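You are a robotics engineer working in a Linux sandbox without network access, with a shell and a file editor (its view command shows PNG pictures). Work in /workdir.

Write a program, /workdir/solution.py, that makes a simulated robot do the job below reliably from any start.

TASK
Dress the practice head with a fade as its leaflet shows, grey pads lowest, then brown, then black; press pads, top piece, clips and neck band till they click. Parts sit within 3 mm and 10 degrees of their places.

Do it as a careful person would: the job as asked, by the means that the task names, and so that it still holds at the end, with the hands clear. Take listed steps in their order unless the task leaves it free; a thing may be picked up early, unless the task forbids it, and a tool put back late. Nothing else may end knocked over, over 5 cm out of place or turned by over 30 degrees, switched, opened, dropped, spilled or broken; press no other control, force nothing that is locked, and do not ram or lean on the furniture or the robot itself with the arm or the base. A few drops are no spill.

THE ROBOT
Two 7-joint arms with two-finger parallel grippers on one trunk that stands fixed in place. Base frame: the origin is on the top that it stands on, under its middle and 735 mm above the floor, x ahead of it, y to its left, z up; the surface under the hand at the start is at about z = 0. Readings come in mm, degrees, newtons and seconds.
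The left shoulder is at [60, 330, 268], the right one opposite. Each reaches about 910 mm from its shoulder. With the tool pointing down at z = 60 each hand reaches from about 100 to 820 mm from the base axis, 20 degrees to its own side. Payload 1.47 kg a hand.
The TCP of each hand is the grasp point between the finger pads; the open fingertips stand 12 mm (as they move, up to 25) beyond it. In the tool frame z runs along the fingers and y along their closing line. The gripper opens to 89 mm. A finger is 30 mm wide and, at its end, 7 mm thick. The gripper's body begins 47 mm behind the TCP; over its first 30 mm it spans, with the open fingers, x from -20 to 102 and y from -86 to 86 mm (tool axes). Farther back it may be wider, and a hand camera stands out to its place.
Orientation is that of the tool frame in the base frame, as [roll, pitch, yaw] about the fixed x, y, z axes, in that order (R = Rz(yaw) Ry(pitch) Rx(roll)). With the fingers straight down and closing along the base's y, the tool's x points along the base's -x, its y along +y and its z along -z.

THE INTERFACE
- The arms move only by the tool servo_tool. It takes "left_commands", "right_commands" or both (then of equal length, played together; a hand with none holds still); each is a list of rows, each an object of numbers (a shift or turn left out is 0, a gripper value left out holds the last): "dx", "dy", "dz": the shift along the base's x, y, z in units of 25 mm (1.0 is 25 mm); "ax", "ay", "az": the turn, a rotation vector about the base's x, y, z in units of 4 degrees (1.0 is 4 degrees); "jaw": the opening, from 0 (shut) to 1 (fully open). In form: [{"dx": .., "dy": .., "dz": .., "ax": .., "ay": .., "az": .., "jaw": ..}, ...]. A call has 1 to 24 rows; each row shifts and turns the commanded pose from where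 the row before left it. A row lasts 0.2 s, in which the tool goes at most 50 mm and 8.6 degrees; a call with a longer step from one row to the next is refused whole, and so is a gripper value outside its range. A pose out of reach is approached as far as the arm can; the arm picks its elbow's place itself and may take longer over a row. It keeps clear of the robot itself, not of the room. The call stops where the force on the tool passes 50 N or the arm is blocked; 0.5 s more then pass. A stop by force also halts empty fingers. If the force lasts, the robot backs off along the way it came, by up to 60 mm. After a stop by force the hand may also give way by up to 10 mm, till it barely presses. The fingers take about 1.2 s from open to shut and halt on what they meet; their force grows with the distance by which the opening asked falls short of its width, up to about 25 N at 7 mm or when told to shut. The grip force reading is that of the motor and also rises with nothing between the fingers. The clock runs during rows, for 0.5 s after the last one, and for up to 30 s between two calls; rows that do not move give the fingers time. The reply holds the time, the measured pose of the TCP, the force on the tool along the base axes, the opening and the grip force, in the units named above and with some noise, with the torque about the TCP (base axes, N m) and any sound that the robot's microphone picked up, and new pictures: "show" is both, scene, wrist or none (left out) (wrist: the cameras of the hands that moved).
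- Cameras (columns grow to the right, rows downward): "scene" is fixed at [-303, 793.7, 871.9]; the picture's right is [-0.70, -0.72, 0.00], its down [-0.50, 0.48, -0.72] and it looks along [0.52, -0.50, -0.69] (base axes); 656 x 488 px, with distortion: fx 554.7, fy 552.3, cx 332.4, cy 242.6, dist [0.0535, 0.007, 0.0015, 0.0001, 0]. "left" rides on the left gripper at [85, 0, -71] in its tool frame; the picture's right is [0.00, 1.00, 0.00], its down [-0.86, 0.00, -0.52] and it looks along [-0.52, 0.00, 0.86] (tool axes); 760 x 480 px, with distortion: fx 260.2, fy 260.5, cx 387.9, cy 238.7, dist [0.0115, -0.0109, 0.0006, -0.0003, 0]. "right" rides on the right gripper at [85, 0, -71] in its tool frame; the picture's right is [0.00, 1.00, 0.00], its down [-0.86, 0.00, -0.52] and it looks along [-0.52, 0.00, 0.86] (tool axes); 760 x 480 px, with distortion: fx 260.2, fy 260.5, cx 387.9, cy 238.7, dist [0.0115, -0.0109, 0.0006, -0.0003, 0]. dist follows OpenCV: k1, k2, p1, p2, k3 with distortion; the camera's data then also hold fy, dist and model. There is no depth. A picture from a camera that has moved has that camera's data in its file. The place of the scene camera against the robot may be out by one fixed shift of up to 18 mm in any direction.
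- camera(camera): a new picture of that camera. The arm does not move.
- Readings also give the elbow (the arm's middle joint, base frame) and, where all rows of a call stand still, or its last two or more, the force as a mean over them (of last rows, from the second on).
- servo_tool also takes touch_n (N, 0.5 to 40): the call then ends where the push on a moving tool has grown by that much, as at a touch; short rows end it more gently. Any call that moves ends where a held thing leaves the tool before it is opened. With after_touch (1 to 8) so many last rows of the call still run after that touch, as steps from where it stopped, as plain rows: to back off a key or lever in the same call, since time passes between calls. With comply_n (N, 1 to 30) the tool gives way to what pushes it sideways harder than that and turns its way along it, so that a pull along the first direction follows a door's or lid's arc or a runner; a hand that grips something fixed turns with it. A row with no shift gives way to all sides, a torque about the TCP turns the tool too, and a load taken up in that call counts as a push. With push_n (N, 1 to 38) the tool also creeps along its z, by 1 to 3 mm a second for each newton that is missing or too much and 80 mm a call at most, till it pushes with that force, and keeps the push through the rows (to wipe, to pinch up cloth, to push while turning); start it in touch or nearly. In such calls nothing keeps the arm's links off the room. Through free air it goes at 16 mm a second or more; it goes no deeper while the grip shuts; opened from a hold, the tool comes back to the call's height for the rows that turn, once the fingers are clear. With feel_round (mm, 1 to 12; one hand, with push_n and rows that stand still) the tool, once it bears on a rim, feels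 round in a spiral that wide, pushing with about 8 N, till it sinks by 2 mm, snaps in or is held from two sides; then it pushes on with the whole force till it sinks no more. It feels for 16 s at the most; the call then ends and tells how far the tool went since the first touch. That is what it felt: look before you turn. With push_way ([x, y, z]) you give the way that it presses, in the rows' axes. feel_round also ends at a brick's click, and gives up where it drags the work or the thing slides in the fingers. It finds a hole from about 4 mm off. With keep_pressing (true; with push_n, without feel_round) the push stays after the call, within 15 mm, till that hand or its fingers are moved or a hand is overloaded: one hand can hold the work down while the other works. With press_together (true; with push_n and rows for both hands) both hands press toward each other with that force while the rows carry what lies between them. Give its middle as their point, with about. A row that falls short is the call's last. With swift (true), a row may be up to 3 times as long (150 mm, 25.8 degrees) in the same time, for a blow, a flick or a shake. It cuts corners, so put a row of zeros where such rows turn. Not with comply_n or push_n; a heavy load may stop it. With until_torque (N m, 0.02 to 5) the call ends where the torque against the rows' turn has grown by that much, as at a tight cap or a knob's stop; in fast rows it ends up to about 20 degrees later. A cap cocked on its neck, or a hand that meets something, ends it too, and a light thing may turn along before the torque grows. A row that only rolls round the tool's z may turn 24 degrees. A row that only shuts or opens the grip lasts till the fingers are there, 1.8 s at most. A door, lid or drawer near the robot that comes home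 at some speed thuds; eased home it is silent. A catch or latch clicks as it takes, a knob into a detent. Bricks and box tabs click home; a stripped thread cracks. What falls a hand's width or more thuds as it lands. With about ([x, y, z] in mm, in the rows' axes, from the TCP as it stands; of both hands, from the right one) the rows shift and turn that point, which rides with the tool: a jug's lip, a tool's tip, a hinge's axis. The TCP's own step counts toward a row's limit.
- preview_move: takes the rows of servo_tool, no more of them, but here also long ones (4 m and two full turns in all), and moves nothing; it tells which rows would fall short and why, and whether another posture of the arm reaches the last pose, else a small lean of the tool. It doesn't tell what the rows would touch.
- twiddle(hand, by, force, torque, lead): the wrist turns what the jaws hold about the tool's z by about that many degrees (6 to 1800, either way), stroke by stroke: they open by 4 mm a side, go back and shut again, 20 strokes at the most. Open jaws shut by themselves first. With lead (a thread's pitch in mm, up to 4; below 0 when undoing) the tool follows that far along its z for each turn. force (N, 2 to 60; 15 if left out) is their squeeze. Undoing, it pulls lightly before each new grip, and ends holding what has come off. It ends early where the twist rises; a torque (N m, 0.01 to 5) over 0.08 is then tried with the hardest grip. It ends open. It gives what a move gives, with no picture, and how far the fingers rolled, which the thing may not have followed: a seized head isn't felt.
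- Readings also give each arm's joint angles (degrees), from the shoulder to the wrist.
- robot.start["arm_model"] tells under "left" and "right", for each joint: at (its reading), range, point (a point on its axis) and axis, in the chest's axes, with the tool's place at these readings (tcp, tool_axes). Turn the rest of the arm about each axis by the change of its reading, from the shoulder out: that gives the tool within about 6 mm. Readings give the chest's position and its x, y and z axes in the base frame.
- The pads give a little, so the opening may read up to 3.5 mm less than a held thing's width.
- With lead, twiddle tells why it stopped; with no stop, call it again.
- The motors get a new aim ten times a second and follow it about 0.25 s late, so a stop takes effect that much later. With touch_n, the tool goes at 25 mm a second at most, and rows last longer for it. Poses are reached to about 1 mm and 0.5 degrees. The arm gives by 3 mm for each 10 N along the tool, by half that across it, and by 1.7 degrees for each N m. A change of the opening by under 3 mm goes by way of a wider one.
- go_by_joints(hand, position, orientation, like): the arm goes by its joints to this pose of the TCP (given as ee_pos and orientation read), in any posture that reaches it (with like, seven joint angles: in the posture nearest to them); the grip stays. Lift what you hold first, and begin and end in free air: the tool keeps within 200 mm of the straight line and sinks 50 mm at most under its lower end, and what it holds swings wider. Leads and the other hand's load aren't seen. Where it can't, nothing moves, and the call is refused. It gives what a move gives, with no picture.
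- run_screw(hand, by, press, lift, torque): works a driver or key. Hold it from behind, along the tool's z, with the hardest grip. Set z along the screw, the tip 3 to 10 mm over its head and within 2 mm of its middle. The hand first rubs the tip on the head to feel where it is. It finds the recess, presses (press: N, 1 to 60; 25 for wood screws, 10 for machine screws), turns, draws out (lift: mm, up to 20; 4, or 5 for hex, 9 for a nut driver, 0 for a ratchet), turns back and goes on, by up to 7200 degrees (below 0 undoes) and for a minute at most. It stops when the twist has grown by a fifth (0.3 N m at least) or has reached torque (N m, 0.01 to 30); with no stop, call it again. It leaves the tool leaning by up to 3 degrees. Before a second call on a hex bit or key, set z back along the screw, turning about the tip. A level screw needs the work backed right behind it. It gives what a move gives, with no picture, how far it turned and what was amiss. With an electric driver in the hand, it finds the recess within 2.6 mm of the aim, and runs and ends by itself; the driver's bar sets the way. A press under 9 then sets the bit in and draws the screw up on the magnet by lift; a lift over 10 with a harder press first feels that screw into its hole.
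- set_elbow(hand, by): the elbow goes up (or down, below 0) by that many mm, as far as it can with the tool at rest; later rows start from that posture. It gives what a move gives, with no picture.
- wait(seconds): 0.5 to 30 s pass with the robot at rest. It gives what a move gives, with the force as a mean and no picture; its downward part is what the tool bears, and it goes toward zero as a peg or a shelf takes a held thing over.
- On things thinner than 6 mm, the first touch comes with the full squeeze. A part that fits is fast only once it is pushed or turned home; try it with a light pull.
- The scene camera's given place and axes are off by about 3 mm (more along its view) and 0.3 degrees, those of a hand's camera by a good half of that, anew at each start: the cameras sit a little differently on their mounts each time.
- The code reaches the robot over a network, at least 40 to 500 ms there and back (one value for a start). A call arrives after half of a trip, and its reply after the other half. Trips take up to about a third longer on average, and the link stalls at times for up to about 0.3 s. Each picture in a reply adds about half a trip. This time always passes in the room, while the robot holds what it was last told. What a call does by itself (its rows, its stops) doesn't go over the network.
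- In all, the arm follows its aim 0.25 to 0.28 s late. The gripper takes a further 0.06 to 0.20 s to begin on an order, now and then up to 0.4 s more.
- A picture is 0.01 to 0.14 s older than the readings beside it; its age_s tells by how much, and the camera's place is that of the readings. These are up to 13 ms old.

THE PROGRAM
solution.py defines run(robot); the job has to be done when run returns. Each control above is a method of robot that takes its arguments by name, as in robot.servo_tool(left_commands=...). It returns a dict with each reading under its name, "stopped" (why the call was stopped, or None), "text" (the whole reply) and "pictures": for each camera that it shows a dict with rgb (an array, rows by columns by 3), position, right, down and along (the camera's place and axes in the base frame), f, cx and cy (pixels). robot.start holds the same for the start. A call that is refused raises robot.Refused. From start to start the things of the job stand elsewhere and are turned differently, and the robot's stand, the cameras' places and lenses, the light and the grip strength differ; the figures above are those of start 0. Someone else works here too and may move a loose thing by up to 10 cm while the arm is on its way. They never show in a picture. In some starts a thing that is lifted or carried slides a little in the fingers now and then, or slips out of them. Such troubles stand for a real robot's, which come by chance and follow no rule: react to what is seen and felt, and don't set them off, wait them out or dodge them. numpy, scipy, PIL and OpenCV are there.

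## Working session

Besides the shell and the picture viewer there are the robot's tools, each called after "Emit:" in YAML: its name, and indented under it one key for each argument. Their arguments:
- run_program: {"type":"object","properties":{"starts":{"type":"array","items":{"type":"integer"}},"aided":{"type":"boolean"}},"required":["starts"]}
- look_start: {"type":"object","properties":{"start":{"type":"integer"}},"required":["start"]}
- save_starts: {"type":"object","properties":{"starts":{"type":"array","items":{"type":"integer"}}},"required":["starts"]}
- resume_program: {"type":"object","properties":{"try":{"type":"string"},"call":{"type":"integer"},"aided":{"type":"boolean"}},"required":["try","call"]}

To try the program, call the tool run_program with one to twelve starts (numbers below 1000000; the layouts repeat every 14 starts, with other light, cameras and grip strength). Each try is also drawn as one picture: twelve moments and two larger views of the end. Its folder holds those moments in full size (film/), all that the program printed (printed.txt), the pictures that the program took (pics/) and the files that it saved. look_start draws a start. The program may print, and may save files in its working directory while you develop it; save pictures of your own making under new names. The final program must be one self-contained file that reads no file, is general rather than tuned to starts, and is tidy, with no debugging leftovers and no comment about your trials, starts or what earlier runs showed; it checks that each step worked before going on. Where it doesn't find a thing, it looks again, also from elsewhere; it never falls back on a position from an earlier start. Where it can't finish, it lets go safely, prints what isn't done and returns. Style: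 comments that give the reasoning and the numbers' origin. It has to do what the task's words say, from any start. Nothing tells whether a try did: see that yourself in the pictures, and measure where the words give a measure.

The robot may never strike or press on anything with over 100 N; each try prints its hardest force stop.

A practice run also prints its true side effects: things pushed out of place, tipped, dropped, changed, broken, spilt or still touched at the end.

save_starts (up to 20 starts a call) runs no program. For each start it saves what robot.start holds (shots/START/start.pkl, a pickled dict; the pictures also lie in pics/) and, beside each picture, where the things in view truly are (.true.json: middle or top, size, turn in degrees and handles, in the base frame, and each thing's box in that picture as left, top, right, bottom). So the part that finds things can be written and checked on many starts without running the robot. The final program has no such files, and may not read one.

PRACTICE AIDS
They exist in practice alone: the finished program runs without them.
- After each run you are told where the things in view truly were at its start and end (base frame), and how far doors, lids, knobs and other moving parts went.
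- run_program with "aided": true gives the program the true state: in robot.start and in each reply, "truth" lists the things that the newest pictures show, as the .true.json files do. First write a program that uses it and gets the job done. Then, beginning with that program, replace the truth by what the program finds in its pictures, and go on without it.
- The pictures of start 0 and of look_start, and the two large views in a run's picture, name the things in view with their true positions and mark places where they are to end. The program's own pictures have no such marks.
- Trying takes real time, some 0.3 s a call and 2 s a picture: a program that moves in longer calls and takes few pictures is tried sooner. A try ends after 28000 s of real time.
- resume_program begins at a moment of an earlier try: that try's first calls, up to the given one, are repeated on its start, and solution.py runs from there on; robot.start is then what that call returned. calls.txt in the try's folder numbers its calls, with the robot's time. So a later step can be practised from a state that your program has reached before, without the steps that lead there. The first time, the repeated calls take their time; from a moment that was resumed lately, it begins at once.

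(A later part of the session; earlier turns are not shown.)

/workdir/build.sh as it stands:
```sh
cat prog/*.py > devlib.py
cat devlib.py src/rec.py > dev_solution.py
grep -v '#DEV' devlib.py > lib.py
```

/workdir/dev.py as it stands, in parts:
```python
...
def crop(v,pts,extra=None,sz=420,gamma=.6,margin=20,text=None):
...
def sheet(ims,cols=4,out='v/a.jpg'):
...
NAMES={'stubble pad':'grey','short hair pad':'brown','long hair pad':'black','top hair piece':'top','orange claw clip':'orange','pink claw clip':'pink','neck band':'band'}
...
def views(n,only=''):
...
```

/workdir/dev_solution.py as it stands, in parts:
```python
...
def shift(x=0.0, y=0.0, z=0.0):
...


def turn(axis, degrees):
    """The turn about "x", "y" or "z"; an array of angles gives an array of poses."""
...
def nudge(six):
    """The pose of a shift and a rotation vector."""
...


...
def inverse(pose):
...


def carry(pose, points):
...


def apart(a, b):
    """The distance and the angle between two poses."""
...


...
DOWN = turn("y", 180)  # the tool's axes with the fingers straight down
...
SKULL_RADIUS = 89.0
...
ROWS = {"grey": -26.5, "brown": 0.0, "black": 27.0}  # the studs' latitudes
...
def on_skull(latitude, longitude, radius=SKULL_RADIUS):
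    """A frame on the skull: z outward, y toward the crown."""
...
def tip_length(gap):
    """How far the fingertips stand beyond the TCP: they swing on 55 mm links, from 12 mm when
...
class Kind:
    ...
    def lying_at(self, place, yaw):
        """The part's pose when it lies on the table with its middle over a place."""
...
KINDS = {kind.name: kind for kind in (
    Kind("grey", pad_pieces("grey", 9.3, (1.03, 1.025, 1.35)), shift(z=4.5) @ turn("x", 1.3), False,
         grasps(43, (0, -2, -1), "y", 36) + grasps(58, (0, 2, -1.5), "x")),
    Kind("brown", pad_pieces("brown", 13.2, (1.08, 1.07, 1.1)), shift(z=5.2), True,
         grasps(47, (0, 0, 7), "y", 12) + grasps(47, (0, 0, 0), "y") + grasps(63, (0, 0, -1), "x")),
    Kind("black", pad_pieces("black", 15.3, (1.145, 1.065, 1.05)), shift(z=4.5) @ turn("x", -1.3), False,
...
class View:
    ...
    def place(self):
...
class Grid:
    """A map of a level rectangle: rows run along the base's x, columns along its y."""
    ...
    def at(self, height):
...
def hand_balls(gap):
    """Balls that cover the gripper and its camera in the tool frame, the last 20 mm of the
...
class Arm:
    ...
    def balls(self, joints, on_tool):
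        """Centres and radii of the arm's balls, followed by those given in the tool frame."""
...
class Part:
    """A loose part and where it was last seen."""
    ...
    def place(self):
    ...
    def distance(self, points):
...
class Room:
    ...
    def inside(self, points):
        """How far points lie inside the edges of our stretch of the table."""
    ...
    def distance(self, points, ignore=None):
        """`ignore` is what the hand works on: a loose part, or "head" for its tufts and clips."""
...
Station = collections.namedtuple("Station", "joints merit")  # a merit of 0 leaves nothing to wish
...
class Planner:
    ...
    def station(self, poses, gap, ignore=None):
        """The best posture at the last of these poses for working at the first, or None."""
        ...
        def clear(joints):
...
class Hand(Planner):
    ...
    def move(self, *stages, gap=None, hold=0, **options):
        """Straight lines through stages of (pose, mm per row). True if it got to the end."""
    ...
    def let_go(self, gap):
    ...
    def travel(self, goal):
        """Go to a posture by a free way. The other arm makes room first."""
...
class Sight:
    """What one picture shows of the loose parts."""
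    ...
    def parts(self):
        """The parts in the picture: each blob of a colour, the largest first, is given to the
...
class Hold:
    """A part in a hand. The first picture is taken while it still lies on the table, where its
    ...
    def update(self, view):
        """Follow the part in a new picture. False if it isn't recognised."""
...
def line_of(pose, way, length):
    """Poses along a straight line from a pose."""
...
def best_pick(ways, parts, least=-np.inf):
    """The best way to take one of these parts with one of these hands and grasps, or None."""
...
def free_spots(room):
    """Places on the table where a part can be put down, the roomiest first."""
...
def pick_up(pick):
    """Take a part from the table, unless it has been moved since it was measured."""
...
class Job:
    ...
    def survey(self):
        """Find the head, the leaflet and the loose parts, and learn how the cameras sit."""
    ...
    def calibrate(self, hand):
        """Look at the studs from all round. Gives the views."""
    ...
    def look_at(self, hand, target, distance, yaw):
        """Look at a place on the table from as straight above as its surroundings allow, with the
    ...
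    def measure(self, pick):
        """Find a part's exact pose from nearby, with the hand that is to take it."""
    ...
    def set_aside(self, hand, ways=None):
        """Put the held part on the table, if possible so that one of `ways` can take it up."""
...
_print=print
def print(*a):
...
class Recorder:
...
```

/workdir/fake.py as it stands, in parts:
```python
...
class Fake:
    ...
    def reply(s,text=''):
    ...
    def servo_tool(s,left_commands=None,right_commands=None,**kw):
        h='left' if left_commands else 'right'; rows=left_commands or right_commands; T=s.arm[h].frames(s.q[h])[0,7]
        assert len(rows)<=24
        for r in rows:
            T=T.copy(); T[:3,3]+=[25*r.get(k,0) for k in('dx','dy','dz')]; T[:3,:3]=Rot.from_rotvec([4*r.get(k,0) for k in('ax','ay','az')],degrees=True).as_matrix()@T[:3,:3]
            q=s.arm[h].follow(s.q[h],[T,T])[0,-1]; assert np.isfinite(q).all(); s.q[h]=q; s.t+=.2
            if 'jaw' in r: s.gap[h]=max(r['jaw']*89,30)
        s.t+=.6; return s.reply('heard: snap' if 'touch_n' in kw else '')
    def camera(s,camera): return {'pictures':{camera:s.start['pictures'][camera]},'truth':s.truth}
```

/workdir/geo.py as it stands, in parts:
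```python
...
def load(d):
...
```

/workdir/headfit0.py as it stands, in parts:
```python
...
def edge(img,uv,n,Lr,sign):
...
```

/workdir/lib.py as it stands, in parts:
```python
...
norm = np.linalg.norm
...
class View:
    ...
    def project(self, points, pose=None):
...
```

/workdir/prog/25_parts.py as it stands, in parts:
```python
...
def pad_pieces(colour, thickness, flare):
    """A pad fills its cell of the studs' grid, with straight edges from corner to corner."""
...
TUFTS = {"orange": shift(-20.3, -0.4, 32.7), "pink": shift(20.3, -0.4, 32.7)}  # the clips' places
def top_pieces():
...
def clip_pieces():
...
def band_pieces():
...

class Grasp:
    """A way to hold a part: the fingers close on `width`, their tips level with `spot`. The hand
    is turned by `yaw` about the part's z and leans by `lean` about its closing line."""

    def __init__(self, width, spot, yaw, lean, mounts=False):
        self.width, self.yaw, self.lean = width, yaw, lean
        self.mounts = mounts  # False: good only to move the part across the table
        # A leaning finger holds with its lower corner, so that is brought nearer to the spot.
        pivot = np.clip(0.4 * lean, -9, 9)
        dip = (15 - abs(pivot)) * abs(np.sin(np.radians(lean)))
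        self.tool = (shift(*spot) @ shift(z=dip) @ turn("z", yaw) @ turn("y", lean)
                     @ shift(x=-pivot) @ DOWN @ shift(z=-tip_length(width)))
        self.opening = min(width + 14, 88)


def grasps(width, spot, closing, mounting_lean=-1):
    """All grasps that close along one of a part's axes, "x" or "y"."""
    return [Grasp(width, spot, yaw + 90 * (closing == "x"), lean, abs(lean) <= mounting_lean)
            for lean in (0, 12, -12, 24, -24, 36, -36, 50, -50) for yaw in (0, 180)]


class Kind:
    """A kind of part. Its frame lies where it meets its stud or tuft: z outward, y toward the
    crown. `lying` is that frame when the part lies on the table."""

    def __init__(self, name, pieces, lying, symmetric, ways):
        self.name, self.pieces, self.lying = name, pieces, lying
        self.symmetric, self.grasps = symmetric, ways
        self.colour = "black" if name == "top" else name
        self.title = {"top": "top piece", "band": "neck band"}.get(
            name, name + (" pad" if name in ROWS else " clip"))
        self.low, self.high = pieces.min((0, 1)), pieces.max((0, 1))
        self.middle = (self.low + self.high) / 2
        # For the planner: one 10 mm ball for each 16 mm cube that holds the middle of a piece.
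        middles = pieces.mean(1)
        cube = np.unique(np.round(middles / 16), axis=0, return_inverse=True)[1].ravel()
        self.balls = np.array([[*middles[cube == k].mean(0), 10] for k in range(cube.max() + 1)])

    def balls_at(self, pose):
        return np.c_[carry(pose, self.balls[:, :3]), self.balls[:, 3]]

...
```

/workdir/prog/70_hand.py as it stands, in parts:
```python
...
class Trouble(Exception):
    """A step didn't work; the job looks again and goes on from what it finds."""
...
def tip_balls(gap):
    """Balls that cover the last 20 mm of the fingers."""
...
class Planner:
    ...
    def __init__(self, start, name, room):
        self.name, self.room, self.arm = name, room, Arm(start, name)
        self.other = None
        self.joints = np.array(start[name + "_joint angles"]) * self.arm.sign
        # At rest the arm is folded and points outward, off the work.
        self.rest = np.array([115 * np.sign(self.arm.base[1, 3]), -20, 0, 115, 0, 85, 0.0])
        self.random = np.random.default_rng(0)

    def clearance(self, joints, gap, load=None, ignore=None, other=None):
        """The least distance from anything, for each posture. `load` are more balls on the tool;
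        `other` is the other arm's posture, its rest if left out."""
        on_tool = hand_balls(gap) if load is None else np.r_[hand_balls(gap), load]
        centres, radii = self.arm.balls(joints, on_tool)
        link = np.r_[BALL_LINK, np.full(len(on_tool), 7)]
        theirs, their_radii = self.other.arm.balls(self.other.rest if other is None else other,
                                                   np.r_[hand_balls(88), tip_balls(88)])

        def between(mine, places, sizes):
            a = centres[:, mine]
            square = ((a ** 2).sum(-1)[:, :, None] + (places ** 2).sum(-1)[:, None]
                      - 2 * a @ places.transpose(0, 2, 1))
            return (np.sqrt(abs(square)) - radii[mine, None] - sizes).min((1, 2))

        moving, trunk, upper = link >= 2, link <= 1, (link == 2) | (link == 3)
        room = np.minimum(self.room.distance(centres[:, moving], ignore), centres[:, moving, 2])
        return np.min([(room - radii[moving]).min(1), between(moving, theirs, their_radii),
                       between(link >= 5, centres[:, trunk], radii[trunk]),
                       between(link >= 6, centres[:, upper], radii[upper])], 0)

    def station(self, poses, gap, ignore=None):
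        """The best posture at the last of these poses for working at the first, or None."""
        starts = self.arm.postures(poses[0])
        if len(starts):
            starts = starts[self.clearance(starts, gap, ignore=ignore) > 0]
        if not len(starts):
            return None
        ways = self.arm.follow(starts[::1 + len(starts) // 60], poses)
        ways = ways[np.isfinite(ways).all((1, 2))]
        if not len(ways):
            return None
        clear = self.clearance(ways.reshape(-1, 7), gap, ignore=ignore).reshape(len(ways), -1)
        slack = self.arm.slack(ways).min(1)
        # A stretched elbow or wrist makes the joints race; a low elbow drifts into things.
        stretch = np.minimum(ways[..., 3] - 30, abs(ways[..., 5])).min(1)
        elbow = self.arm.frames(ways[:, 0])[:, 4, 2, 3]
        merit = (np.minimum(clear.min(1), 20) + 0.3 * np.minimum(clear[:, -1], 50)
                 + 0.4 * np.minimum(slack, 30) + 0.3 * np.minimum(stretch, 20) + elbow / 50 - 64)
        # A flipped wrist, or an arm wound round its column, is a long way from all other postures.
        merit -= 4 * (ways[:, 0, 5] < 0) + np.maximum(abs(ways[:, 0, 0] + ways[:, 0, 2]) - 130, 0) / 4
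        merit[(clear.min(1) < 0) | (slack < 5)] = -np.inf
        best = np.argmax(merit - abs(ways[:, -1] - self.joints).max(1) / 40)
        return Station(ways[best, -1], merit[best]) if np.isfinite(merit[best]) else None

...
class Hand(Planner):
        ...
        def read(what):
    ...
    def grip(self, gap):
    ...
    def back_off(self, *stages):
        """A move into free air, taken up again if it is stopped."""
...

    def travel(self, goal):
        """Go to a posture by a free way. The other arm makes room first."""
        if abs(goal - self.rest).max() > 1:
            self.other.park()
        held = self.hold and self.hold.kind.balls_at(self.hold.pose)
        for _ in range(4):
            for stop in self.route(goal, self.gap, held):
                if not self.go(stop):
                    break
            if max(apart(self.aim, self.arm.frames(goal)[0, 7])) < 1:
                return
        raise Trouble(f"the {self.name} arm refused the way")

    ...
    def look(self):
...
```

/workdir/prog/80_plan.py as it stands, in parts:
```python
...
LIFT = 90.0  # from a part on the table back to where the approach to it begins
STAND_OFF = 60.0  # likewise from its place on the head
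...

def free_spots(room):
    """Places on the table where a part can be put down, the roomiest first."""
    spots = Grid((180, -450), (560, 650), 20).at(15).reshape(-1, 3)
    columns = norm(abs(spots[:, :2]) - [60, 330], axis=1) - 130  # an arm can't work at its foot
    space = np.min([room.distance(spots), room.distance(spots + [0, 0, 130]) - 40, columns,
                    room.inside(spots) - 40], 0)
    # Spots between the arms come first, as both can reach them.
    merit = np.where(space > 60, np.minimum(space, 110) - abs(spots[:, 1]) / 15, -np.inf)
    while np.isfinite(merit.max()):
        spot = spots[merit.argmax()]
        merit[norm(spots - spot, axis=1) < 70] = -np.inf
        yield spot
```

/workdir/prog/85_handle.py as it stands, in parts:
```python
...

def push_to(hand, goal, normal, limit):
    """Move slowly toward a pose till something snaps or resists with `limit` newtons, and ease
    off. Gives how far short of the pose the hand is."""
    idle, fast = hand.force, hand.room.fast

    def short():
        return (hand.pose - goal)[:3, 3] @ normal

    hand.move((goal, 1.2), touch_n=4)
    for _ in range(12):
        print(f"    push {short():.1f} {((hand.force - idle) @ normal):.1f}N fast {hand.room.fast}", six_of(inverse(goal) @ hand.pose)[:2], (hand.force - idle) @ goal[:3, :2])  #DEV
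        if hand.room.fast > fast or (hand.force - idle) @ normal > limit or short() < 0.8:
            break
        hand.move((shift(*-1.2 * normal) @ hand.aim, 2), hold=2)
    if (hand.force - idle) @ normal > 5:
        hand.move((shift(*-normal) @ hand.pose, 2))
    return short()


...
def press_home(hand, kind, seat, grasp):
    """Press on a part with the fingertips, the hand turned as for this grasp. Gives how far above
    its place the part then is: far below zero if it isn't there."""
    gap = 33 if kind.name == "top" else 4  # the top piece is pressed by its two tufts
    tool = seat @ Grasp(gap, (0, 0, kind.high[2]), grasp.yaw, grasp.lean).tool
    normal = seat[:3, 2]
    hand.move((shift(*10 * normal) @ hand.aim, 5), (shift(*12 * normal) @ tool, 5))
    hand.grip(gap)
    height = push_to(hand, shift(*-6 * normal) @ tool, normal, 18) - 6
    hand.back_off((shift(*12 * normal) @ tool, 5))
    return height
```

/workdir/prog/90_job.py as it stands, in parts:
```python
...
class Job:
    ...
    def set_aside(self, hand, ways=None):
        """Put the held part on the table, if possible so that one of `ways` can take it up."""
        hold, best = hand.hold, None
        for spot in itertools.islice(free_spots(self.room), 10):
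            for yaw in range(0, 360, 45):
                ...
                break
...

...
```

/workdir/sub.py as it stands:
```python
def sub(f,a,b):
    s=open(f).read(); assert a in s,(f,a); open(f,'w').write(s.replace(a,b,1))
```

Emit:
run_program:
  starts: [4,6]
  aided: true

```text
start 4: the program crashed; ended at 202 s after 96 calls; force stops 0; side effects: head nape0 is still touched; picture: runs/012_start4/film.png
truly, at the start (base frame, mm): stubble pad middle [357.0, 202.0, 7.0], turned 10.0 degrees; stubble pad middle [544.0, -67.0, 7.0], turned -140.0 degrees; stubble pad middle [35.0, -179.0, 7.0], turned 49.0 degrees; short hair pad middle [26.0, 104.0, 10.0], turned -142.0 degrees; short hair pad middle [251.0, 85.0, 10.0], turned 61.0 degrees; short hair pad middle [214.0, -273.0, 10.0], turned -62.0 degrees; long hair pad middle [194.0, 276.0, 11.0], turned -100.0 degrees; long hair pad middle [357.0, 38.0, 11.0], turned -129.0 degrees; long hair pad middle [170.0, -378.0, 11.0], turned -97.0 degrees; top hair piece middle [487.0, 135.0, 24.0], turned -92.0 degrees; orange claw clip middle [468.0, -59.0, 15.0], turned 170.0 degrees; pink claw clip middle [251.0, -414.0, 15.0], turned -61.0 degrees; neck band middle [338.0, -256.0, 28.0], turned -51.0 degrees
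truly, at the end (base frame, mm): stubble pad middle [359.0, -65.0, 337.0], turned -129.0 degrees; stubble pad middle [546.0, -70.0, 7.0], turned -139.0 degrees; stubble pad middle [515.0, -32.0, 25.0], turned -74.0 degrees; short hair pad middle [26.0, 104.0, 10.0], turned -142.0 degrees; short hair pad middle [251.0, 85.0, 10.0], turned 61.0 degrees; short hair pad middle [214.0, -273.0, 10.0], turned -62.0 degrees; long hair pad middle [194.0, 276.0, 11.0], turned -100.0 degrees; long hair pad middle [422.0, 59.0, 11.0], turned -18.0 degrees; long hair pad middle [170.0, -378.0, 11.0], turned -97.0 degrees; top hair piece middle [464.0, -86.0, 31.0], turned -5.0 degrees; orange claw clip middle [466.0, -60.0, 15.0], turned 170.0 degrees; pink claw clip middle [251.0, -414.0, 15.0], turned -61.0 degrees; neck band middle [338.0, -256.0, 28.0], turned -51.0 degrees; practice head leaflet middle [540.0, -356.0, 133.0], turned -91.0 degrees
x AttributeError("'NoneType' object has no attribute 'joints'")
x Trouble('no free way for the left arm')
x Trouble('the orange clip is no longer where it was')
x Trouble('no free way for the left arm')
x Trouble('no free way for the left arm')
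x AttributeError("'NoneType' object has no attribute 'joints'")
x Trouble('no free way for the left arm')
x Trouble("the fingers didn't close on the grey pad")
x AttributeError("'NoneType' object has no attribute 'joints'")
x Trouble('no free way for the left arm')
x Trouble('no free way for the left arm')
x Trouble('no free way for the left arm')
x AttributeError("'NoneType' object has no attribute 'joints'")
Traceback (most recent call last):
  File "solution.py", line 1719, in run
    for h in job.hands: job.calibrate(h)
                        ~~~~~~~~~~~~~^^^
  File "solution.py", line 1482, in calibrate
    hand.travel(station.joints)
    ~~~~~~~~~~~^^^^^^^^^^^^^^^^
  File "solution.py", line 956, in travel
    self.other.park()
    ~~~~~~~~~~~~~~~^^
  File "solution.py", line 991, in park
    self.travel(self.rest)
    ~~~~~~~~~~~^^^^^^^^^^^
  File "solution.py", line 959, in travel
    for stop in self.route(goal, self.gap, held):
                ~~~~~~~~~~^^^^^^^^^^^^^^^^^^^^^^
  File "solution.py", line 864, in route
    raise Trouble(f"no free way for the {self.name} arm")
<run_path>.Trouble: no free way for the left arm

start 6: the program crashed; ended at 263 s after 138 calls; force stops 0; side effects: head upper1 is still touched; picture: runs/012_start6/film.png
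truly, at the start (base frame, mm): stubble pad middle [163.0, 438.0, 7.0], turned -118.0 degrees; stubble pad middle [294.0, 410.0, 7.0], turned 72.0 degrees; stubble pad middle [392.0, -309.0, 7.0], turned -164.0 degrees; short hair pad middle [71.0, 171.0, 10.0], turned 47.0 degrees; short hair pad middle [548.0, 26.0, 10.0], turned -65.0 degrees; short hair pad middle [430.0, -191.0, 10.0], turned 23.0 degrees; long hair pad middle [271.0, 292.0, 11.0], turned -64.0 degrees; long hair pad middle [380.0, 239.0, 11.0], turned -68.0 degrees; long hair pad middle [258.0, -169.0, 11.0], turned -109.0 degrees; top hair piece middle [510.0, 278.0, 24.0], turned -99.0 degrees; orange claw clip middle [225.0, -380.0, 15.0], turned 46.0 degrees; pink claw clip middle [183.0, -255.0, 15.0], turned -70.0 degrees; neck band middle [250.0, -69.0, 28.0], turned 165.0 degrees
truly, at the end (base frame, mm): stubble pad middle [150.0, 427.0, 8.0], turned 63.0 degrees; stubble pad middle [247.0, 421.0, 7.0], turned 100.0 degrees; stubble pad middle [392.0, -309.0, 7.0], turned -164.0 degrees; short hair pad middle [71.0, 171.0, 10.0], turned 47.0 degrees; short hair pad middle [548.0, 26.0, 10.0], turned -65.0 degrees; short hair pad middle [430.0, -191.0, 10.0], turned 23.0 degrees; long hair pad middle [271.0, 292.0, 11.0], turned -64.0 degrees; long hair pad middle [395.0, 91.0, 330.0], turned -111.0 degrees; long hair pad middle [280.0, -153.0, 11.0], turned -87.0 degrees; top hair piece middle [149.0, -251.0, 31.0], turned -111.0 degrees; pink claw clip middle [175.0, -255.0, 15.0], turned -65.0 degrees; neck band middle [257.0, -54.0, 13.0], turned -176.0 degrees
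x Trouble('the neck band slipped out of the fingers')
x AttributeError("'NoneType' object has no attribute 'truth'")
x AttributeError("'NoneType' object has no attribute 'joints'")
x Trouble('the pink clip is no longer where it was')
x AttributeError("'NoneType' object has no attribute 'joints'")
x AttributeError("'NoneType' object has no attribute 'joints'")
x Trouble('no free way for the left arm')
x Trouble('no free way for the left arm')
x AttributeError("'NoneType' object has no attribute 'joints'")
x Trouble('no free way for the left arm')
x Trouble('no free way for the left arm')
x AttributeError("'NoneType' object has no attribute 'joints'")
Traceback (most recent call last):
  File "solution.py", line 1719, in run
    for h in job.hands: job.calibrate(h)
                        ~~~~~~~~~~~~~^^^
  File "solution.py", line 1482, in calibrate
    hand.travel(station.joints)
    ~~~~~~~~~~~^^^^^^^^^^^^^^^^
  File "solution.py", line 956, in travel
    self.other.park()
    ~~~~~~~~~~~~~~~^^
  File "solution.py", line 991, in park
    self.travel(self.rest)
    ~~~~~~~~~~~^^^^^^^^^^^
  File "solution.py", line 959, in travel
    for stop in self.route(goal, self.gap, held):
                ~~~~~~~~~~^^^^^^^^^^^^^^^^^^^^^^
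  File "solution.py", line 864, in route
    raise Trouble(f"no free way for the {self.name} arm")
<run_path>.Trouble: no free way for the left arm
```

```bash
cd /workdir && cat runs/012_start6/printed.txt | head -20; cat runs/012_start4/printed.txt | head -8; grep "#" runs/012_start*/trace.txt; python3 - <<'EOF'
from dev import *
ims=[]
for r in ('12.4','12.6'):
  for n,v in views(r).items():
    for t in v.P['truth'] or []:
        if t['name'] in NAMES and t['centre'][2]<40 and t.get('tilt',0)>30 and norm(t['centre']-v.place)<380:
            c=v.project(np.array(t['centre'],float)); s=70*260/norm(t['centre']-v.place)
            if 40<c[0]<720 and 30<c[1]<330: ims.append(crop(v,np.array([c-s,c+s]),sz=300,text=f"{r} {n} {t['tilt']}",gamma=.8)); print(r,n,{k:t[k] for k in t if k!='box'})
sheet(ims[:20],5)
EOF
```

```text
x Trouble('the neck band slipped out of the fingers')
x AttributeError("'NoneType' object has no attribute 'truth'")
x AttributeError("'NoneType' object has no attribute 'joints'")
x Trouble('the pink clip is no longer where it was')
x AttributeError("'NoneType' object has no attribute 'joints'")
x AttributeError("'NoneType' object has no attribute 'joints'")
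x Trouble('no free way for the left arm')
x Trouble('no free way for the left arm')
x AttributeError("'NoneType' object has no attribute 'joints'")
x Trouble('no free way for the left arm')
x Trouble('no free way for the left arm')
x AttributeError("'NoneType' object has no attribute 'joints'")
Traceback (most recent call last):
  File "solution.py", line 1719, in run
    for h in job.hands: job.calibrate(h)
                        ~~~~~~~~~~~~~^^^
x AttributeError("'NoneType' object has no attribute 'joints'")
x Trouble('no free way for the left arm')
x Trouble('the orange clip is no longer where it was')
x Trouble('no free way for the left arm')
x Trouble('no free way for the left arm')
x AttributeError("'NoneType' object has no attribute 'joints'")
x Trouble('no free way for the left arm')
x Trouble("the fingers didn't close on the grey pad")
12.6 095_pick_up {'name': 'orange claw clip', 'centre': [267.0, 499.0, 15.0], 'size': [17.0, 42.0, 29.0], 'yaw': 34.0, 'tilt': 180, 'foot_top_z': [0.0, 29.0]}
12.6 098_pick_up {'name': 'orange claw clip', 'centre': [267.0, 499.0, 15.0], 'size': [17.0, 42.0, 29.0], 'yaw': 34.0, 'tilt': 180, 'foot_top_z': [0.0, 29.0]}
```

View /workdir/v/a.jpg

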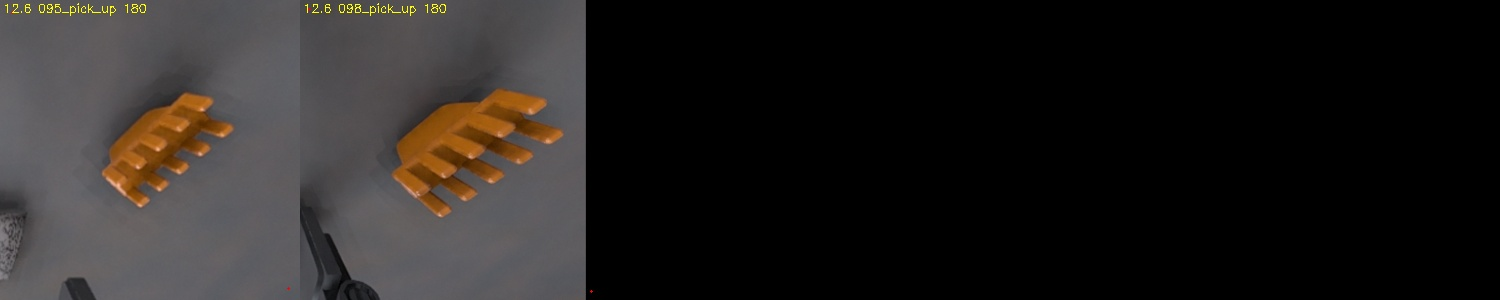

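```bash
cd /workdir && cat > src/drop.py <<'EOF'
def run(robot):
    robot=Recorder(robot); job=Job(robot); robot.job=job; room=job.room
    if DRY:
        room.head=pickle.load(open('/workdir/heads.pkl','rb'))[DRY-1][0]; room.leaflet=pickle.load(open('/workdir/leaflets.pkl','rb'))[DRY-1]
    else: job.survey()
    room.parts=[Part(KINDS[NAMES[t['name']]],KINDS[NAMES[t['name']]].lying_at(np.array(t['centre']),t['yaw'])) for t in robot.start['truth'] if t['name'] in NAMES] if DRY else room.parts
    for name in ('band','orange','top','grey','brown','black','grey'):
        kind=KINDS[name]; tilt={'band':50,'orange':90}.get(name,124)
        gs=[g for g in kind.grasps if {'band':abs(g.lean)<20 and not g.mounts,'orange':g.width>30 and abs(g.lean)>30,'top':abs(g.lean)>30}.get(name,abs(g.lean)==50)]
        for _ in range(3):
            pick=best_pick([(0,h,g) for h in job.hands for g in gs],[p for p in room.parts if p.kind is kind and p.trust>(-1 if DRY else .6) and min([999]+[norm(p.place-q) for q in USED])>60])
            if DRY or not pick or pick.part.measured_by is pick.hand: break
            try: job.measure(pick)
            except Trouble: pass
        if not pick: _print('no pick',name); continue
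        if DRY: robot.robot.width=pick.grasp.width
        pick_up(pick); h=pick.hand; best=None; hold=h.hold
        for spot in [pick.part.place]+list(itertools.islice(free_spots(room),4)):
            if min([999]+[norm(spot-q) for q in USED])<110: continue
            for yaw in range(0,360,45):
                for sg in (1,-1):
                    axis=np.array([1,0,0]) if name=='band' else hold.grasp.tool[:3,1]
                    P=turn('z',yaw)@nudge(np.r_[0,0,0,axis*tilt*sg]); c=carry(P,kind.middle); P=shift(spot[0]-c[0],spot[1]-c[1],4-carry(P,kind.pieces)[...,2].min())@P
                    T=P@inverse(hold.pose); s=h.station(line_of(T,[0,0,1],80),hold.grasp.opening)
                    if s and (not best or s.merit>best[0].merit): best=(s,T,spot)
        if not best: _print('no put',name); job.set_aside(h); continue
        s,T,spot=best; _print(name,pick.grasp.lean,pick.grasp.width,round(s.merit),spot,T[:3,2]); USED.append(spot)
        h.travel(s.joints); h.move((shift(z=15)@T,15),(T,4),hold=1); h.let_go(min(88,hold.grasp.opening+8)); robot.wait(seconds=1); h.move((shift(z=80)@T,10))
        if not DRY:
            v=job.look_at(h,spot,260,180)
            t=min((t for t in v.truth if NAMES.get(t['name'])==kind.name),key=lambda t:norm(t['centre']-spot)) if v else None
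            if t:
                _print({k:t[k] for k in t if k!='box'}); spot=np.array(t['centre'],float)
                job.look_at(h,spot,200,100); job.look_at(h,spot,200,250)
        room.parts.append(Part(kind,kind.lying_at(spot,0),trust=-2))
    if not DRY:
        for h in job.hands: job.calibrate(h)
DRY=0; USED=[]
EOF
cat dev_solution.py src/drop.py > solution.py
python3 - <<'EOF'
from sub import sub
sub('fake.py',"max(r['jaw']*89,30)","max(r['jaw']*89,s.width if r['jaw']==0 else 0)")
sub('fake.py',"    def camera(","    width=30\n    def wait(s,seconds): return s.reply()\n    def camera(")
EOF
mkdir -p /tmp/dry; cd /tmp/dry; cat > dry.py <<'EOF'
import sys; sys.path.insert(0,'/workdir')
import solution,fake
solution.Sight.confirms=lambda s,p:True
for k in map(int,sys.argv[1:]):
    solution.DRY=k+1; solution.USED.clear(); solution.run(fake.Fake(k))
EOF
python3 dry.py 0 2
```

```text
band 0 26 0 [ 240. -170.   15.] [ 0.  -0.8 -0.6]
no put orange
no put top
no put grey
no put brown
no put black
no put greyTraceback (most recent call last):
  File "/tmp/dry/dry.py", line 5, in <module>
    solution.DRY=k+1; solution.USED.clear(); solution.run(fake.Fake(k))
                                             ~~~~~~~~~~~~^^^^^^^^^^^^^^
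  File "/workdir/solution.py", line 1714, in run
    pick_up(pick); h=pick.hand; best=None; hold=h.hold
    ~~~~~~~^^^^^^
  File "/workdir/solution.py", line 1348, in pick_up
    hand.back_off((tool @ shift(z=-LIFT), 15))
    ~~~~~~~~~~~~~^^^^^^^^^^^^^^^^^^^^^^^^^^^^^
  File "/workdir/solution.py", line 945, in back_off
    if not self.move(*stages):
           ~~~~~~~~~^^^^^^^^^
  File "/workdir/solution.py", line 919, in move
    self.servo(rows[first:first + 24], **options)
    ~~~~~~~~~~^^^^^^^^^^^^^^^^^^^^^^^^^^^^^^^^^^^
  File "/workdir/solution.py", line 903, in servo
    self.note(self.robot.servo_tool(**{self.name + "_commands": rows}, **options))
              ~~~~~~~~~~~~~~~~~~~~~^^^^^^^^^^^^^^^^^^^^^^^^^^^^^^^^^^^^^^^^^^^^^^
  File "/workdir/solution.py", line 1681, in call
    r=getattr(s.robot,name)(**kw); s.n+=1
  File "/workdir/fake.py", line 23, in servo_tool
    q=s.arm[h].follow(s.q[h],[T,T])[0,-1]; assert np.isfinite(q).all(); s.q[h]=q; s.t+=.2
                                                  ~~~~~~~~~~~~~~~~~~^^
AssertionError
```

```bash
cd /workdir && python3 - <<'EOF'
from sub import sub
f='src/drop.py'
sub(f,"'orange':g.width>30 and abs(g.lean)>30,'top':abs(g.lean)>30}.get(name,abs(g.lean)==50)","'orange':g.width>30 and g.lean==-36}.get(name,g.lean==-36)")
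sub(f,"for sg in (1,-1):","for sg,up in itertools.product((1,-1),(0,15,30,45)):")
sub(f,"4-carry(P,kind.pieces)","4+up-carry(P,kind.pieces)")
sub(f,"                    if s and (not best","                    s=s and Station(s.joints,s.merit-up*1.2)\n                    if s and (not best")
sub(f,"spot,T[:3,2])","spot,T[:3,2],T[2,3])")
EOF
cat dev_solution.py src/drop.py > solution.py; cd /tmp/dry; python3 dry.py 0 2; cd /workdir; python3 -c "
from dev import *
for k in KINDS.values(): print(k.name,k.low,k.high)"
```

```text
band 0 26 0 [ 240. -170.   15.] [ 0.  -0.8 -0.6] 57.6182658265925
orange -36 42 -11 [ 400. -130.   15.] [ 0.6 -0.6 -0.6] 19.21495603140273
no put top
no put grey
brown -36 63 -75 [260. 550.  15.] [ 0.7 -0.7 -0. ] 64.27764439220414
black -36 49 -75 [335.  421.   10.7] [-0. -1. -0.] 64.65136734626884
no put grey
grey [-27.95 -22.3   -4.49] [27.95 18.99 11.3 ]
brown [-30.2  -21.98  -4.97] [30.2  21.98 14.85]
black [-31.   -19.69  -4.47] [31.   23.18 16.85]
top [-61.03 -32.95 -23.59] [61.03 62.72 31.7 ]
orange [ -8.4 -20.7 -12.6] [ 8.4 20.7 16. ]
pink [ -8.4 -20.7 -12.6] [ 8.4 20.7 16. ]
band [-52.45 -12.6  -51.94] [52.45 12.6   4.6 ]Traceback (most recent call last):
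  File "/tmp/dry/dry.py", line 5, in <module>
    solution.DRY=k+1; solution.USED.clear(); solution.run(fake.Fake(k))
                                             ~~~~~~~~~~~~^^^^^^^^^^^^^^
  File "/workdir/solution.py", line 1714, in run
    pick_up(pick); h=pick.hand; best=None; hold=h.hold
    ~~~~~~~^^^^^^
  File "/workdir/solution.py", line 1348, in pick_up
    hand.back_off((tool @ shift(z=-LIFT), 15))
    ~~~~~~~~~~~~~^^^^^^^^^^^^^^^^^^^^^^^^^^^^^
  File "/workdir/solution.py", line 945, in back_off
    if not self.move(*stages):
           ~~~~~~~~~^^^^^^^^^
  File "/workdir/solution.py", line 919, in move
    self.servo(rows[first:first + 24], **options)
    ~~~~~~~~~~^^^^^^^^^^^^^^^^^^^^^^^^^^^^^^^^^^^
  File "/workdir/solution.py", line 903, in servo
    self.note(self.robot.servo_tool(**{self.name + "_commands": rows}, **options))
              ~~~~~~~~~~~~~~~~~~~~~^^^^^^^^^^^^^^^^^^^^^^^^^^^^^^^^^^^^^^^^^^^^^^
  File "/workdir/solution.py", line 1681, in call
    r=getattr(s.robot,name)(**kw); s.n+=1
  File "/workdir/fake.py", line 23, in servo_tool
    q=s.arm[h].follow(s.q[h],[T,T])[0,-1]; assert np.isfinite(q).all(); s.q[h]=q; s.t+=.2
                                                  ~~~~~~~~~~~~~~~~~~^^
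AssertionError
```

```bash
cd /workdir && python3 - <<'EOF'
from sub import sub
f='prog/25_parts.py'
s=open(f).read()
s=s[:s.index('class Grasp:')]+'''class Grasp:
    """A way to hold a part: the fingers come down the z of the frame `spot` till their tips are
    level with it, and close on `width`. The hand is turned by `yaw` about that z and leans by
    `lean` about its closing line."""

    def __init__(self, width, spot, yaw, lean, mounts=False):
        self.width, self.yaw, self.lean = width, yaw, lean
        self.mounts = mounts  # False: good only to move the part across the table
        # A leaning finger holds with its lower corner, so that is brought nearer to the spot.
        pivot = np.clip(0.4 * lean, -9, 9)
        dip = (15 - abs(pivot)) * abs(np.sin(np.radians(lean)))
        self.tool = (spot @ shift(z=dip) @ turn("z", yaw) @ turn("y", lean)
                     @ shift(x=-pivot) @ DOWN @ shift(z=-tip_length(width)))
        self.opening = max(width + 14, 28)


def grasps(width, spot, closing, mounting_lean=-1):
    """All grasps that close along one of a spot's axes, "x" or "y"."""
    return [Grasp(width, spot, yaw + 90 * (closing == "x"), lean, abs(lean) <= mounting_lean)
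            for lean in (0, 12, -12, 24, -24, 36, -36, 50) for yaw in (0, 180)]


class Kind:
    """A kind of part. Its frame lies where it meets its stud or tuft: z outward, y toward the
    crown. On the table it rests tilted by `tilt` about its x."""

    def __init__(self, name, pieces, tilt, symmetric, ways):
        self.name, self.pieces, self.symmetric, self.grasps = name, pieces, symmetric, ways
        self.colour = "black" if name == "top" else name
        self.title = {"top": "top piece", "band": "neck band"}.get(
            name, name + (" pad" if name in ROWS else " clip"))
        self.lying = shift(z=-carry(turn("x", tilt), pieces)[..., 2].min()) @ turn("x", tilt)
        self.low, self.high = pieces.min((0, 1)), pieces.max((0, 1))
        self.middle = (self.low + self.high) / 2
        self.upright, self.turned = self, np.eye(4)
        # For the planner: one 10 mm ball for each 16 mm cube that holds the middle of a piece.
        middles = pieces.mean(1)
        cube = np.unique(np.round(middles / 16), axis=0, return_inverse=True)[1].ravel()
        self.balls = np.array([[*middles[cube == k].mean(0), 10] for k in range(cube.max() + 1)])

    def balls_at(self, pose):
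        return np.c_[carry(pose, self.balls[:, :3]), self.balls[:, 3]]

    def lying_at(self, place, yaw):
        """The part's pose when it lies on the table with its middle over a place."""
        pose = turn("z", yaw) @ self.lying
        return shift(*(place[:2] - carry(pose, self.middle)[:2])) @ pose

    def overturned(self, turned, tilt, symmetric, ways):
        """The kind as it may lie after a fall, in a frame whose z is up again."""
        other = Kind(self.name, carry(turned, self.pieces), tilt, symmetric, ways)
        other.upright, other.turned = self, turned
        return other


# Pads are put on held across their rows, where only the thinner row below is in the fingers'
# way: the tips stay about level with that row's top. Likewise the band's stay above the neck.
KINDS = {kind.name: kind for kind in (
    Kind("grey", pad_pieces("grey", 9.3, (1.03, 1.025, 1.35)), 1.3, False,
         grasps(43, shift(0, -2, -1), "y", 36) + grasps(58, shift(0, -2, -1.5), "x")),
    Kind("brown", pad_pieces("brown", 13.2, (1.08, 1.07, 1.1)), 0, True,
         grasps(47, shift(z=7), "y", 12) + grasps(47, shift(), "y") + grasps(63, shift(z=-1), "x")),
    Kind("black", pad_pieces("black", 15.3, (1.145, 1.065, 1.05)), -1.3, False,
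         grasps(48.5, shift(0, 2, 10.5), "y", 0) + grasps(48.5, shift(0, 2, 1), "y")
         + grasps(62, shift(y=2), "x")),
    Kind("top", top_pieces(), 6.4, False, grasps(50, shift(z=17), "x", 36)),
    *(Kind(name, clip_pieces(), 0, True,
           grasps(17, shift(z=-5), "x", 36) + grasps(42, shift(z=-6), "y")) for name in TUFTS),
    Kind("band", band_pieces(), 0, True,
         grasps(26, shift(z=0.5), "y", 12) + grasps(26, shift(z=-8), "y")))}
NECK = on_skull(0, 0, 48.5) @ shift(y=-108.3)  # the band's place


def overturned_kinds():
    """Pads and top piece on their backs, clips on their wings or sides, the band on its edge."""
    over = turn("y", 180)
    for name in ROWS:
        pad = KINDS[name]
        spot = shift(0, pad.middle[1], 3 - pad.high[2])
        yield pad.overturned(over, 0, pad.symmetric, grasps(pad.grasps[0].width, spot, "y")
                             + grasps(pad.grasps[-1].width, spot, "x"))
    # The top piece is too wide for the fingers, so they take it by a side of its rim.
    rims = [over @ shift(z=-SKULL_RADIUS) @ turn("z", side) @ turn("x", -25) @ shift(z=95.5)
            @ turn("x", -90) for side in (-90, 90)]
    yield KINDS["top"].overturned(over, 0, False, [g for rim in rims for g in grasps(13, rim, "y")])
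    for name in TUFTS:
        yield KINDS[name].overturned(over, 0, True, grasps(42, shift(z=-6), "y"))
        yield KINDS[name].overturned(turn("y", 90), 0, False, grasps(42, shift(-3, 0, -5), "y"))
    sides = [shift(0, 48, -8) @ turn("z", side) @ shift(y=-50.2) for side in (-60, 60)]
    yield KINDS["band"].overturned(turn("x", 90), 0, False,
                                   [g for side in sides for g in grasps(6, side, "y")])


OVERTURNED = list(overturned_kinds())
'''
open(f,'w').write(s)
sub('prog/85_handle.py','Grasp(gap, (0, 0, kind.high[2]),','Grasp(gap, shift(z=kind.high[2]),')
f='prog/70_hand.py'
sub(f,'''        theirs, their_radii = self.other.arm.balls(self.other.rest if other is None else other,
                                                   np.r_[hand_balls(88), tip_balls(88)])''','''        theirs, their_radii = self.other.arm.balls(
            self.other.rest if other is None else other,
            np.r_[hand_balls(self.other.gap), tip_balls(self.other.gap)])''')
sub(f,'''        # At rest the arm''','''        self.gap = float(start[name + "_finger_gap"])
        # At rest the arm''')
sub(f,'def station(self, poses, gap, ignore=None):','def station(self, poses, gap, ignore=None, other=None):')
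sub(f,'self.clearance(starts, gap, ignore=ignore)','self.clearance(starts, gap, None, ignore, other)')
sub(f,'self.clearance(ways.reshape(-1, 7), gap, ignore=ignore)','self.clearance(ways.reshape(-1, 7), gap, None, ignore, other)')
sub(f,'''    def travel(self, goal):
        """Go to a posture by a free way. The other arm makes room first."""
        if abs(goal - self.rest).max() > 1:
''','''    def travel(self, goal, alone=True):
        """Go to a posture by a free way. With `alone`, the other arm makes room first."""
        if alone:
''')
sub(f,'self.travel(self.rest)','self.travel(self.rest, alone=False)')
sub('prog/80_plan.py','''def free_spots(''','''def meeting(giver, kind, held):
    """How the other hand can take a part that lies at `held` in this one: its grasp, and the
    postures of both arms. They meet between their columns, above the head and the leaflet."""
    def fingers_apart(grasp):
        mine, theirs = tip_balls(giver.gap), tip_balls(grasp.width)
        gaps = norm(mine[:, None, :3] - carry(held @ grasp.tool, theirs[:, :3]), axis=-1)
        return (gaps - mine[:, 3:] - theirs[:, 3]).min() > 1

    # The deepest grasps come last in a kind's list.
    ways = [grasp for grasp in kind.grasps if grasp.lean == 0 and fingers_apart(grasp)][-2:]
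    across, best = -90 * np.sign(giver.arm.base[1, 3]), (-np.inf, None)
    for grasp, x, yaw, roll in itertools.product(ways, (340, 420), (-25, 0, 25), range(0, 360, 45)):
        # Both hands point down by the same angle.
        dip = 90 - np.degrees(np.arccos(np.clip((held @ grasp.tool)[2, 2], -1, 1))) / 2
        tool = shift(x, 0, 350) @ turn("z", across + yaw) @ turn("y", 90 + dip) @ turn("z", roll)
        giving = giver.station(line_of(tool, -tool[:3, 2], STAND_OFF)[::-1], giver.gap + 20)
        if giving and giving.merit > best[0]:
            tool = tool @ held @ grasp.tool
            taking = giver.other.station(line_of(tool, -tool[:3, 2], LIFT), grasp.opening,
                                         other=giving.joints)
            if taking and giving.merit + taking.merit > best[0]:
                best = (giving.merit + taking.merit, (grasp, giving.joints, taking.joints))
    if not best[1]:
        raise Trouble(f"the hands can't meet to turn the {kind.title} over")
    print("  meeting", round(best[0]), best[1][0].width, best[1][1:])  #DEV
    return best[1]


def free_spots(''')
sub('prog/85_handle.py','''def push_to(''','''def turn_over(giver, kind=None):
    """Pass a part that was picked up overturned to the other hand, which takes it by its top."""
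    taker, hold = giver.other, giver.hold
    kind = kind or hold.kind.upright
    turned = hold.kind.turned @ inverse(kind.turned)
    grasp, giving, taking = meeting(giver, kind, hold.pose @ turned)
    giver.travel(giving)
    taker.grip(grasp.opening)
    taker.travel(taking, alone=False)
    hold.update(giver.look())
    tool = giver.pose @ hold.pose @ turned @ grasp.tool
    taker.move((tool @ shift(z=-45), 15))
    if taker.move((tool @ shift(z=-6), 5), (tool, 2), touch_n=4):
        taker.grip(0)
    print("  taken", taker.gap, grasp.width, apart(taker.pose, tool), taker.force, giver.force)  #DEV
    if abs(taker.gap - grasp.width) > 5:
        taker.grip(grasp.opening)
        taker.back_off((tool @ shift(z=-LIFT), 15))
        raise Trouble(f"the other hand didn't get hold of the {kind.title}")
    giver.let_go(giver.gap + 20)
    giver.back_off((giver.aim @ shift(z=-STAND_OFF), 10))
    taker.hold = Hold(kind, grasp, inverse(grasp.tool), taker.look())


def push_to(''')
f='src/drop.py'
s=open(f).read()
i=s.index("        kind=KINDS[name]; tilt"); j=s.index("        for _ in range(3):")
s=s[:i]+"        kind=KINDS[name]; K=[k for k in OVERTURNED if k.name==name][-(name=='pink')]; gs=[g for g in kind.grasps if g.width==kind.grasps[0].width]\n"+s[j:]
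i=s.index("        for spot in [pick"); j=s.index("        if not DRY:\n            v=job")
s=s[:i]+'''        try:
            if DRY: robot.robot.width=K.grasps[-1].width
            turn_over(h,K); h=h.other
        except Trouble as e: _print(e)
        if not h.hold: continue
        try: job.set_aside(h)
        except (Trouble,GiveUp) as e: _print(e); h.let_go(88); continue
        spot=room.parts.pop().place; USED.append(spot)
'''+s[j:]
s=s.replace("'black','grey')","'black','pink')")
open(f,'w').write(s)
EOF
sh build.sh; cat dev_solution.py src/drop.py > solution.py; cd /tmp/dry; rm -f trace.txt; time python3 dry.py 0; grep -E "meet|taken|aside" trace.txt
```

```text
there is no room to put down the black pad
no pick pink
  meeting 0 6 (array([-87.1,  -4.7,  61.8, 109.4, -42.2,  76.9, -33.8]), array([-106.8,    5.3,  111.2,  107.7,   48.9,  101.6,  -50.7]))
  taken 6.0 6 (np.float64(0.3286170822318561), np.float64(3.1736811458682074e-14)) [0. 0. 0.] [0. 0. 0.]
  aside -4.0 [ 256.7 -153.3   12.6    0.     0.   135. ]
  meeting 0 42 (array([-65.5, -36.9,  69.8, 142.2, 118.3, 110.3, -32.6]), array([ 45.4, -13.3, -34.4, 141.6, -87.9, 103.7, 131.6]))
  taken 42.0 42 (np.float64(1.1746261071843742), np.float64(1.4125563000075912e-08)) [0. 0. 0.] [0. 0. 0.]
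  aside -3.0 [ 320. -290.   16.    0.    0.    0.]
  meeting 0 13 (array([  98.1,   25.7, -130.5,  129.5,  -42.3,   64.2,  144.2]), array([-50.2, -16.7,  33.9, 125.6,  65.6, 115.9,   3.1]))
  taken 13.0 13 (np.float64(0.32861708223238256), np.float64(7.281849536384042e-14)) [0. 0. 0.] [0. 0. 0.]
  aside -15.0 [249.5 -60.5  31.7   0.    0.  -45. ]
  meeting 0 58 (array([ 138.1,   16.3, -127.1,  140.6,  106.3,   90.8,  140.6]), array([ 43.7, -13.2, -33.2, 141.7, -88.1, 103.1, 131.5]))
  taken 58.0 58 (np.float64(1.174626107184218), np.float64(6.2267538940824246e-09)) [0. 0. 0.] [0. 0. 0.]
  aside -2.0 [ 398.8 -171.2   11.3    0.     0.   135. ]
  meeting 0 63 (array([-125.3,   23.6,  116.9,  141.1, -110.3,   98.2,   82.3]), array([-72.4, -21.8,  57.7, 141.5,  93.2, 114.3,   3.6]))
  taken 63.0 63 (np.float64(0.32861708223229247), np.float64(4.440456862871405e-14)) [0. 0. 0.] [0. 0. 0.]
  aside 0.0 [ 420.  -290.    14.8   -0.    -0.  -135. ]
  meeting 0 62 (array([  60.2,  -29.2,  -66.9,  141.6, -113.5,  103.4, -144.5]), array([-117.1,   26.8,  117.9,  142.7,   73.7,   72.5,   52.4]))
  taken 62.0 62 (np.float64(0.32861708223223973), np.float64(3.2616806507517536e-08)) [0. 0. 0.] [0. 0. 0.]/workdir/solution.py:994: UserWarning: Gimbal lock detected. Setting third angle to zero since it is not possible to uniquely determine all angles.
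  if not self.go(stop):
/workdir/solution.py:1767: UserWarning: Gimbal lock detected. Setting third angle to zero since it is not possible to uniquely determine all angles.
  r=getattr(s.robot,name)(**kw); s.n+=1
/workdir/solution.py:1440: UserWarning: Gimbal lock detected. Setting third angle to zero since it is not possible to uniquely determine all angles.
  taker.travel(taking, alone=False)

real	0m34.875s
user	0m33.099s
sys	0m1.280s
```

```bash
cd /workdir && python3 - <<'EOF'
from sub import sub
f='prog/80_plan.py'
sub(f,'range(0, 360, 45)):','range(15, 360, 45)):')
s=open(f).read()
s=s[:s.index('def free_spots')]+'''def free_spots(room, kind):
    """Places on the table where a part can be put down, the best first."""
    spots = Grid((140, -600), (580, 800), 20).at(15).reshape(-1, 3)
    space = np.min([room.distance(spots) - norm((kind.high - kind.low)[:2]) / 2 - 10,
                    room.distance(spots + [0, 0, 130]) - 90,  # for the gripper's body
                    norm(abs(spots[:, :2]) - [60, 330], axis=1) - 180,  # off the arms' own feet
                    room.inside(spots) - 90], 0)
    # Spots between the arms come first, as both can reach them.
    merit = np.where(space > 0, np.minimum(space, 50) - abs(spots[:, 1]) / 15, -np.inf)
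    while np.isfinite(merit.max()):
        spot = spots[merit.argmax()]
        merit[norm(spots - spot, axis=1) < 70] = -np.inf
        yield spot
'''
open(f,'w').write(s)
sub('prog/90_job.py','free_spots(self.room)','free_spots(self.room, hold.kind)')
sub('src/drop.py',"('band','orange',","('pink','band','orange',")
sub('src/drop.py',"'black','pink')","'black')")
EOF
sh build.sh; cat dev_solution.py src/drop.py > solution.py; cat >> solution.py <<'EOF'
_run=run
def run(robot):
    try: _run(robot)
    except Exception:
        import traceback; print('CRASH',traceback.format_exc()[-1200:])
EOF
cd /tmp/dry; rm -f trace.txt; time python3 dry.py 0
```

```text
there is no room to put down the black pad
real	0m38.117s
user	0m37.747s
sys	0m0.943s
```

Emit:
run_program:
  starts: [0]
  aided: true

```text
start 0: the program ran to its end; ended at 266 s after 142 calls; force stops 0; side effects: none; picture: runs/013_start0/film.png
truly, at the start (base frame, mm): stubble pad middle [247.0, 390.0, 7.0], turned 170.0 degrees; stubble pad middle [187.0, 598.0, 7.0], turned -143.0 degrees; stubble pad middle [451.0, -234.0, 7.0], turned -28.0 degrees; short hair pad middle [271.0, 251.0, 10.0], turned 158.0 degrees; short hair pad middle [364.0, 538.0, 10.0], turned 25.0 degrees; short hair pad middle [373.0, -22.0, 10.0], turned -154.0 degrees; long hair pad middle [134.0, 475.0, 11.0], turned -55.0 degrees; long hair pad middle [335.0, 421.0, 11.0], turned -106.0 degrees; long hair pad middle [122.0, -56.0, 11.0], turned -84.0 degrees; top hair piece middle [493.0, 365.0, 24.0], turned -105.0 degrees; orange claw clip middle [351.0, -125.0, 15.0], turned 6.0 degrees; pink claw clip middle [214.0, 34.0, 15.0], turned -72.0 degrees; neck band middle [256.0, -229.0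, 28.0], turned 18.0 degrees; practice head leaflet middle [601.0, -138.0, 133.0], turned -90.0 degrees
truly, at the end (base frame, mm): 
{'name': 'pink claw clip', 'centre': [240.0, -60.0, 9.0], 'size': [17.0, 42.0, 29.0], 'yaw': 178.0, 'tilt': 90, 'foot_top_z': [0.0, 17.0]}
{'name': 'neck band', 'centre': [279.0, -263.0, 13.0], 'size': [106.0, 26.0, 57.0], 'yaw': 138.0, 'tilt': 90, 'foot_top_z': [0.0, 26.0]}
CRASH Traceback (most recent call last):
  File "solution.py", line 1821, in run
    try: _run(robot)
         ~~~~^^^^^^^
  File "solution.py", line 1811, in run
    t=min((t for t in v.truth if NAMES.get(t['name'])==kind.name),key=lambda t:norm(t['centre']-spot)) if v else None
      ~~~^^^^^^^^^^^^^^^^^^^^^^^^^^^^^^^^^^^^^^^^^^^^^^^^^^^^^^^^^^^^^^^^^^^^^^^^^^^^^^^^^^^^^^^^^^^^^
ValueError: min() iterable argument is empty
```

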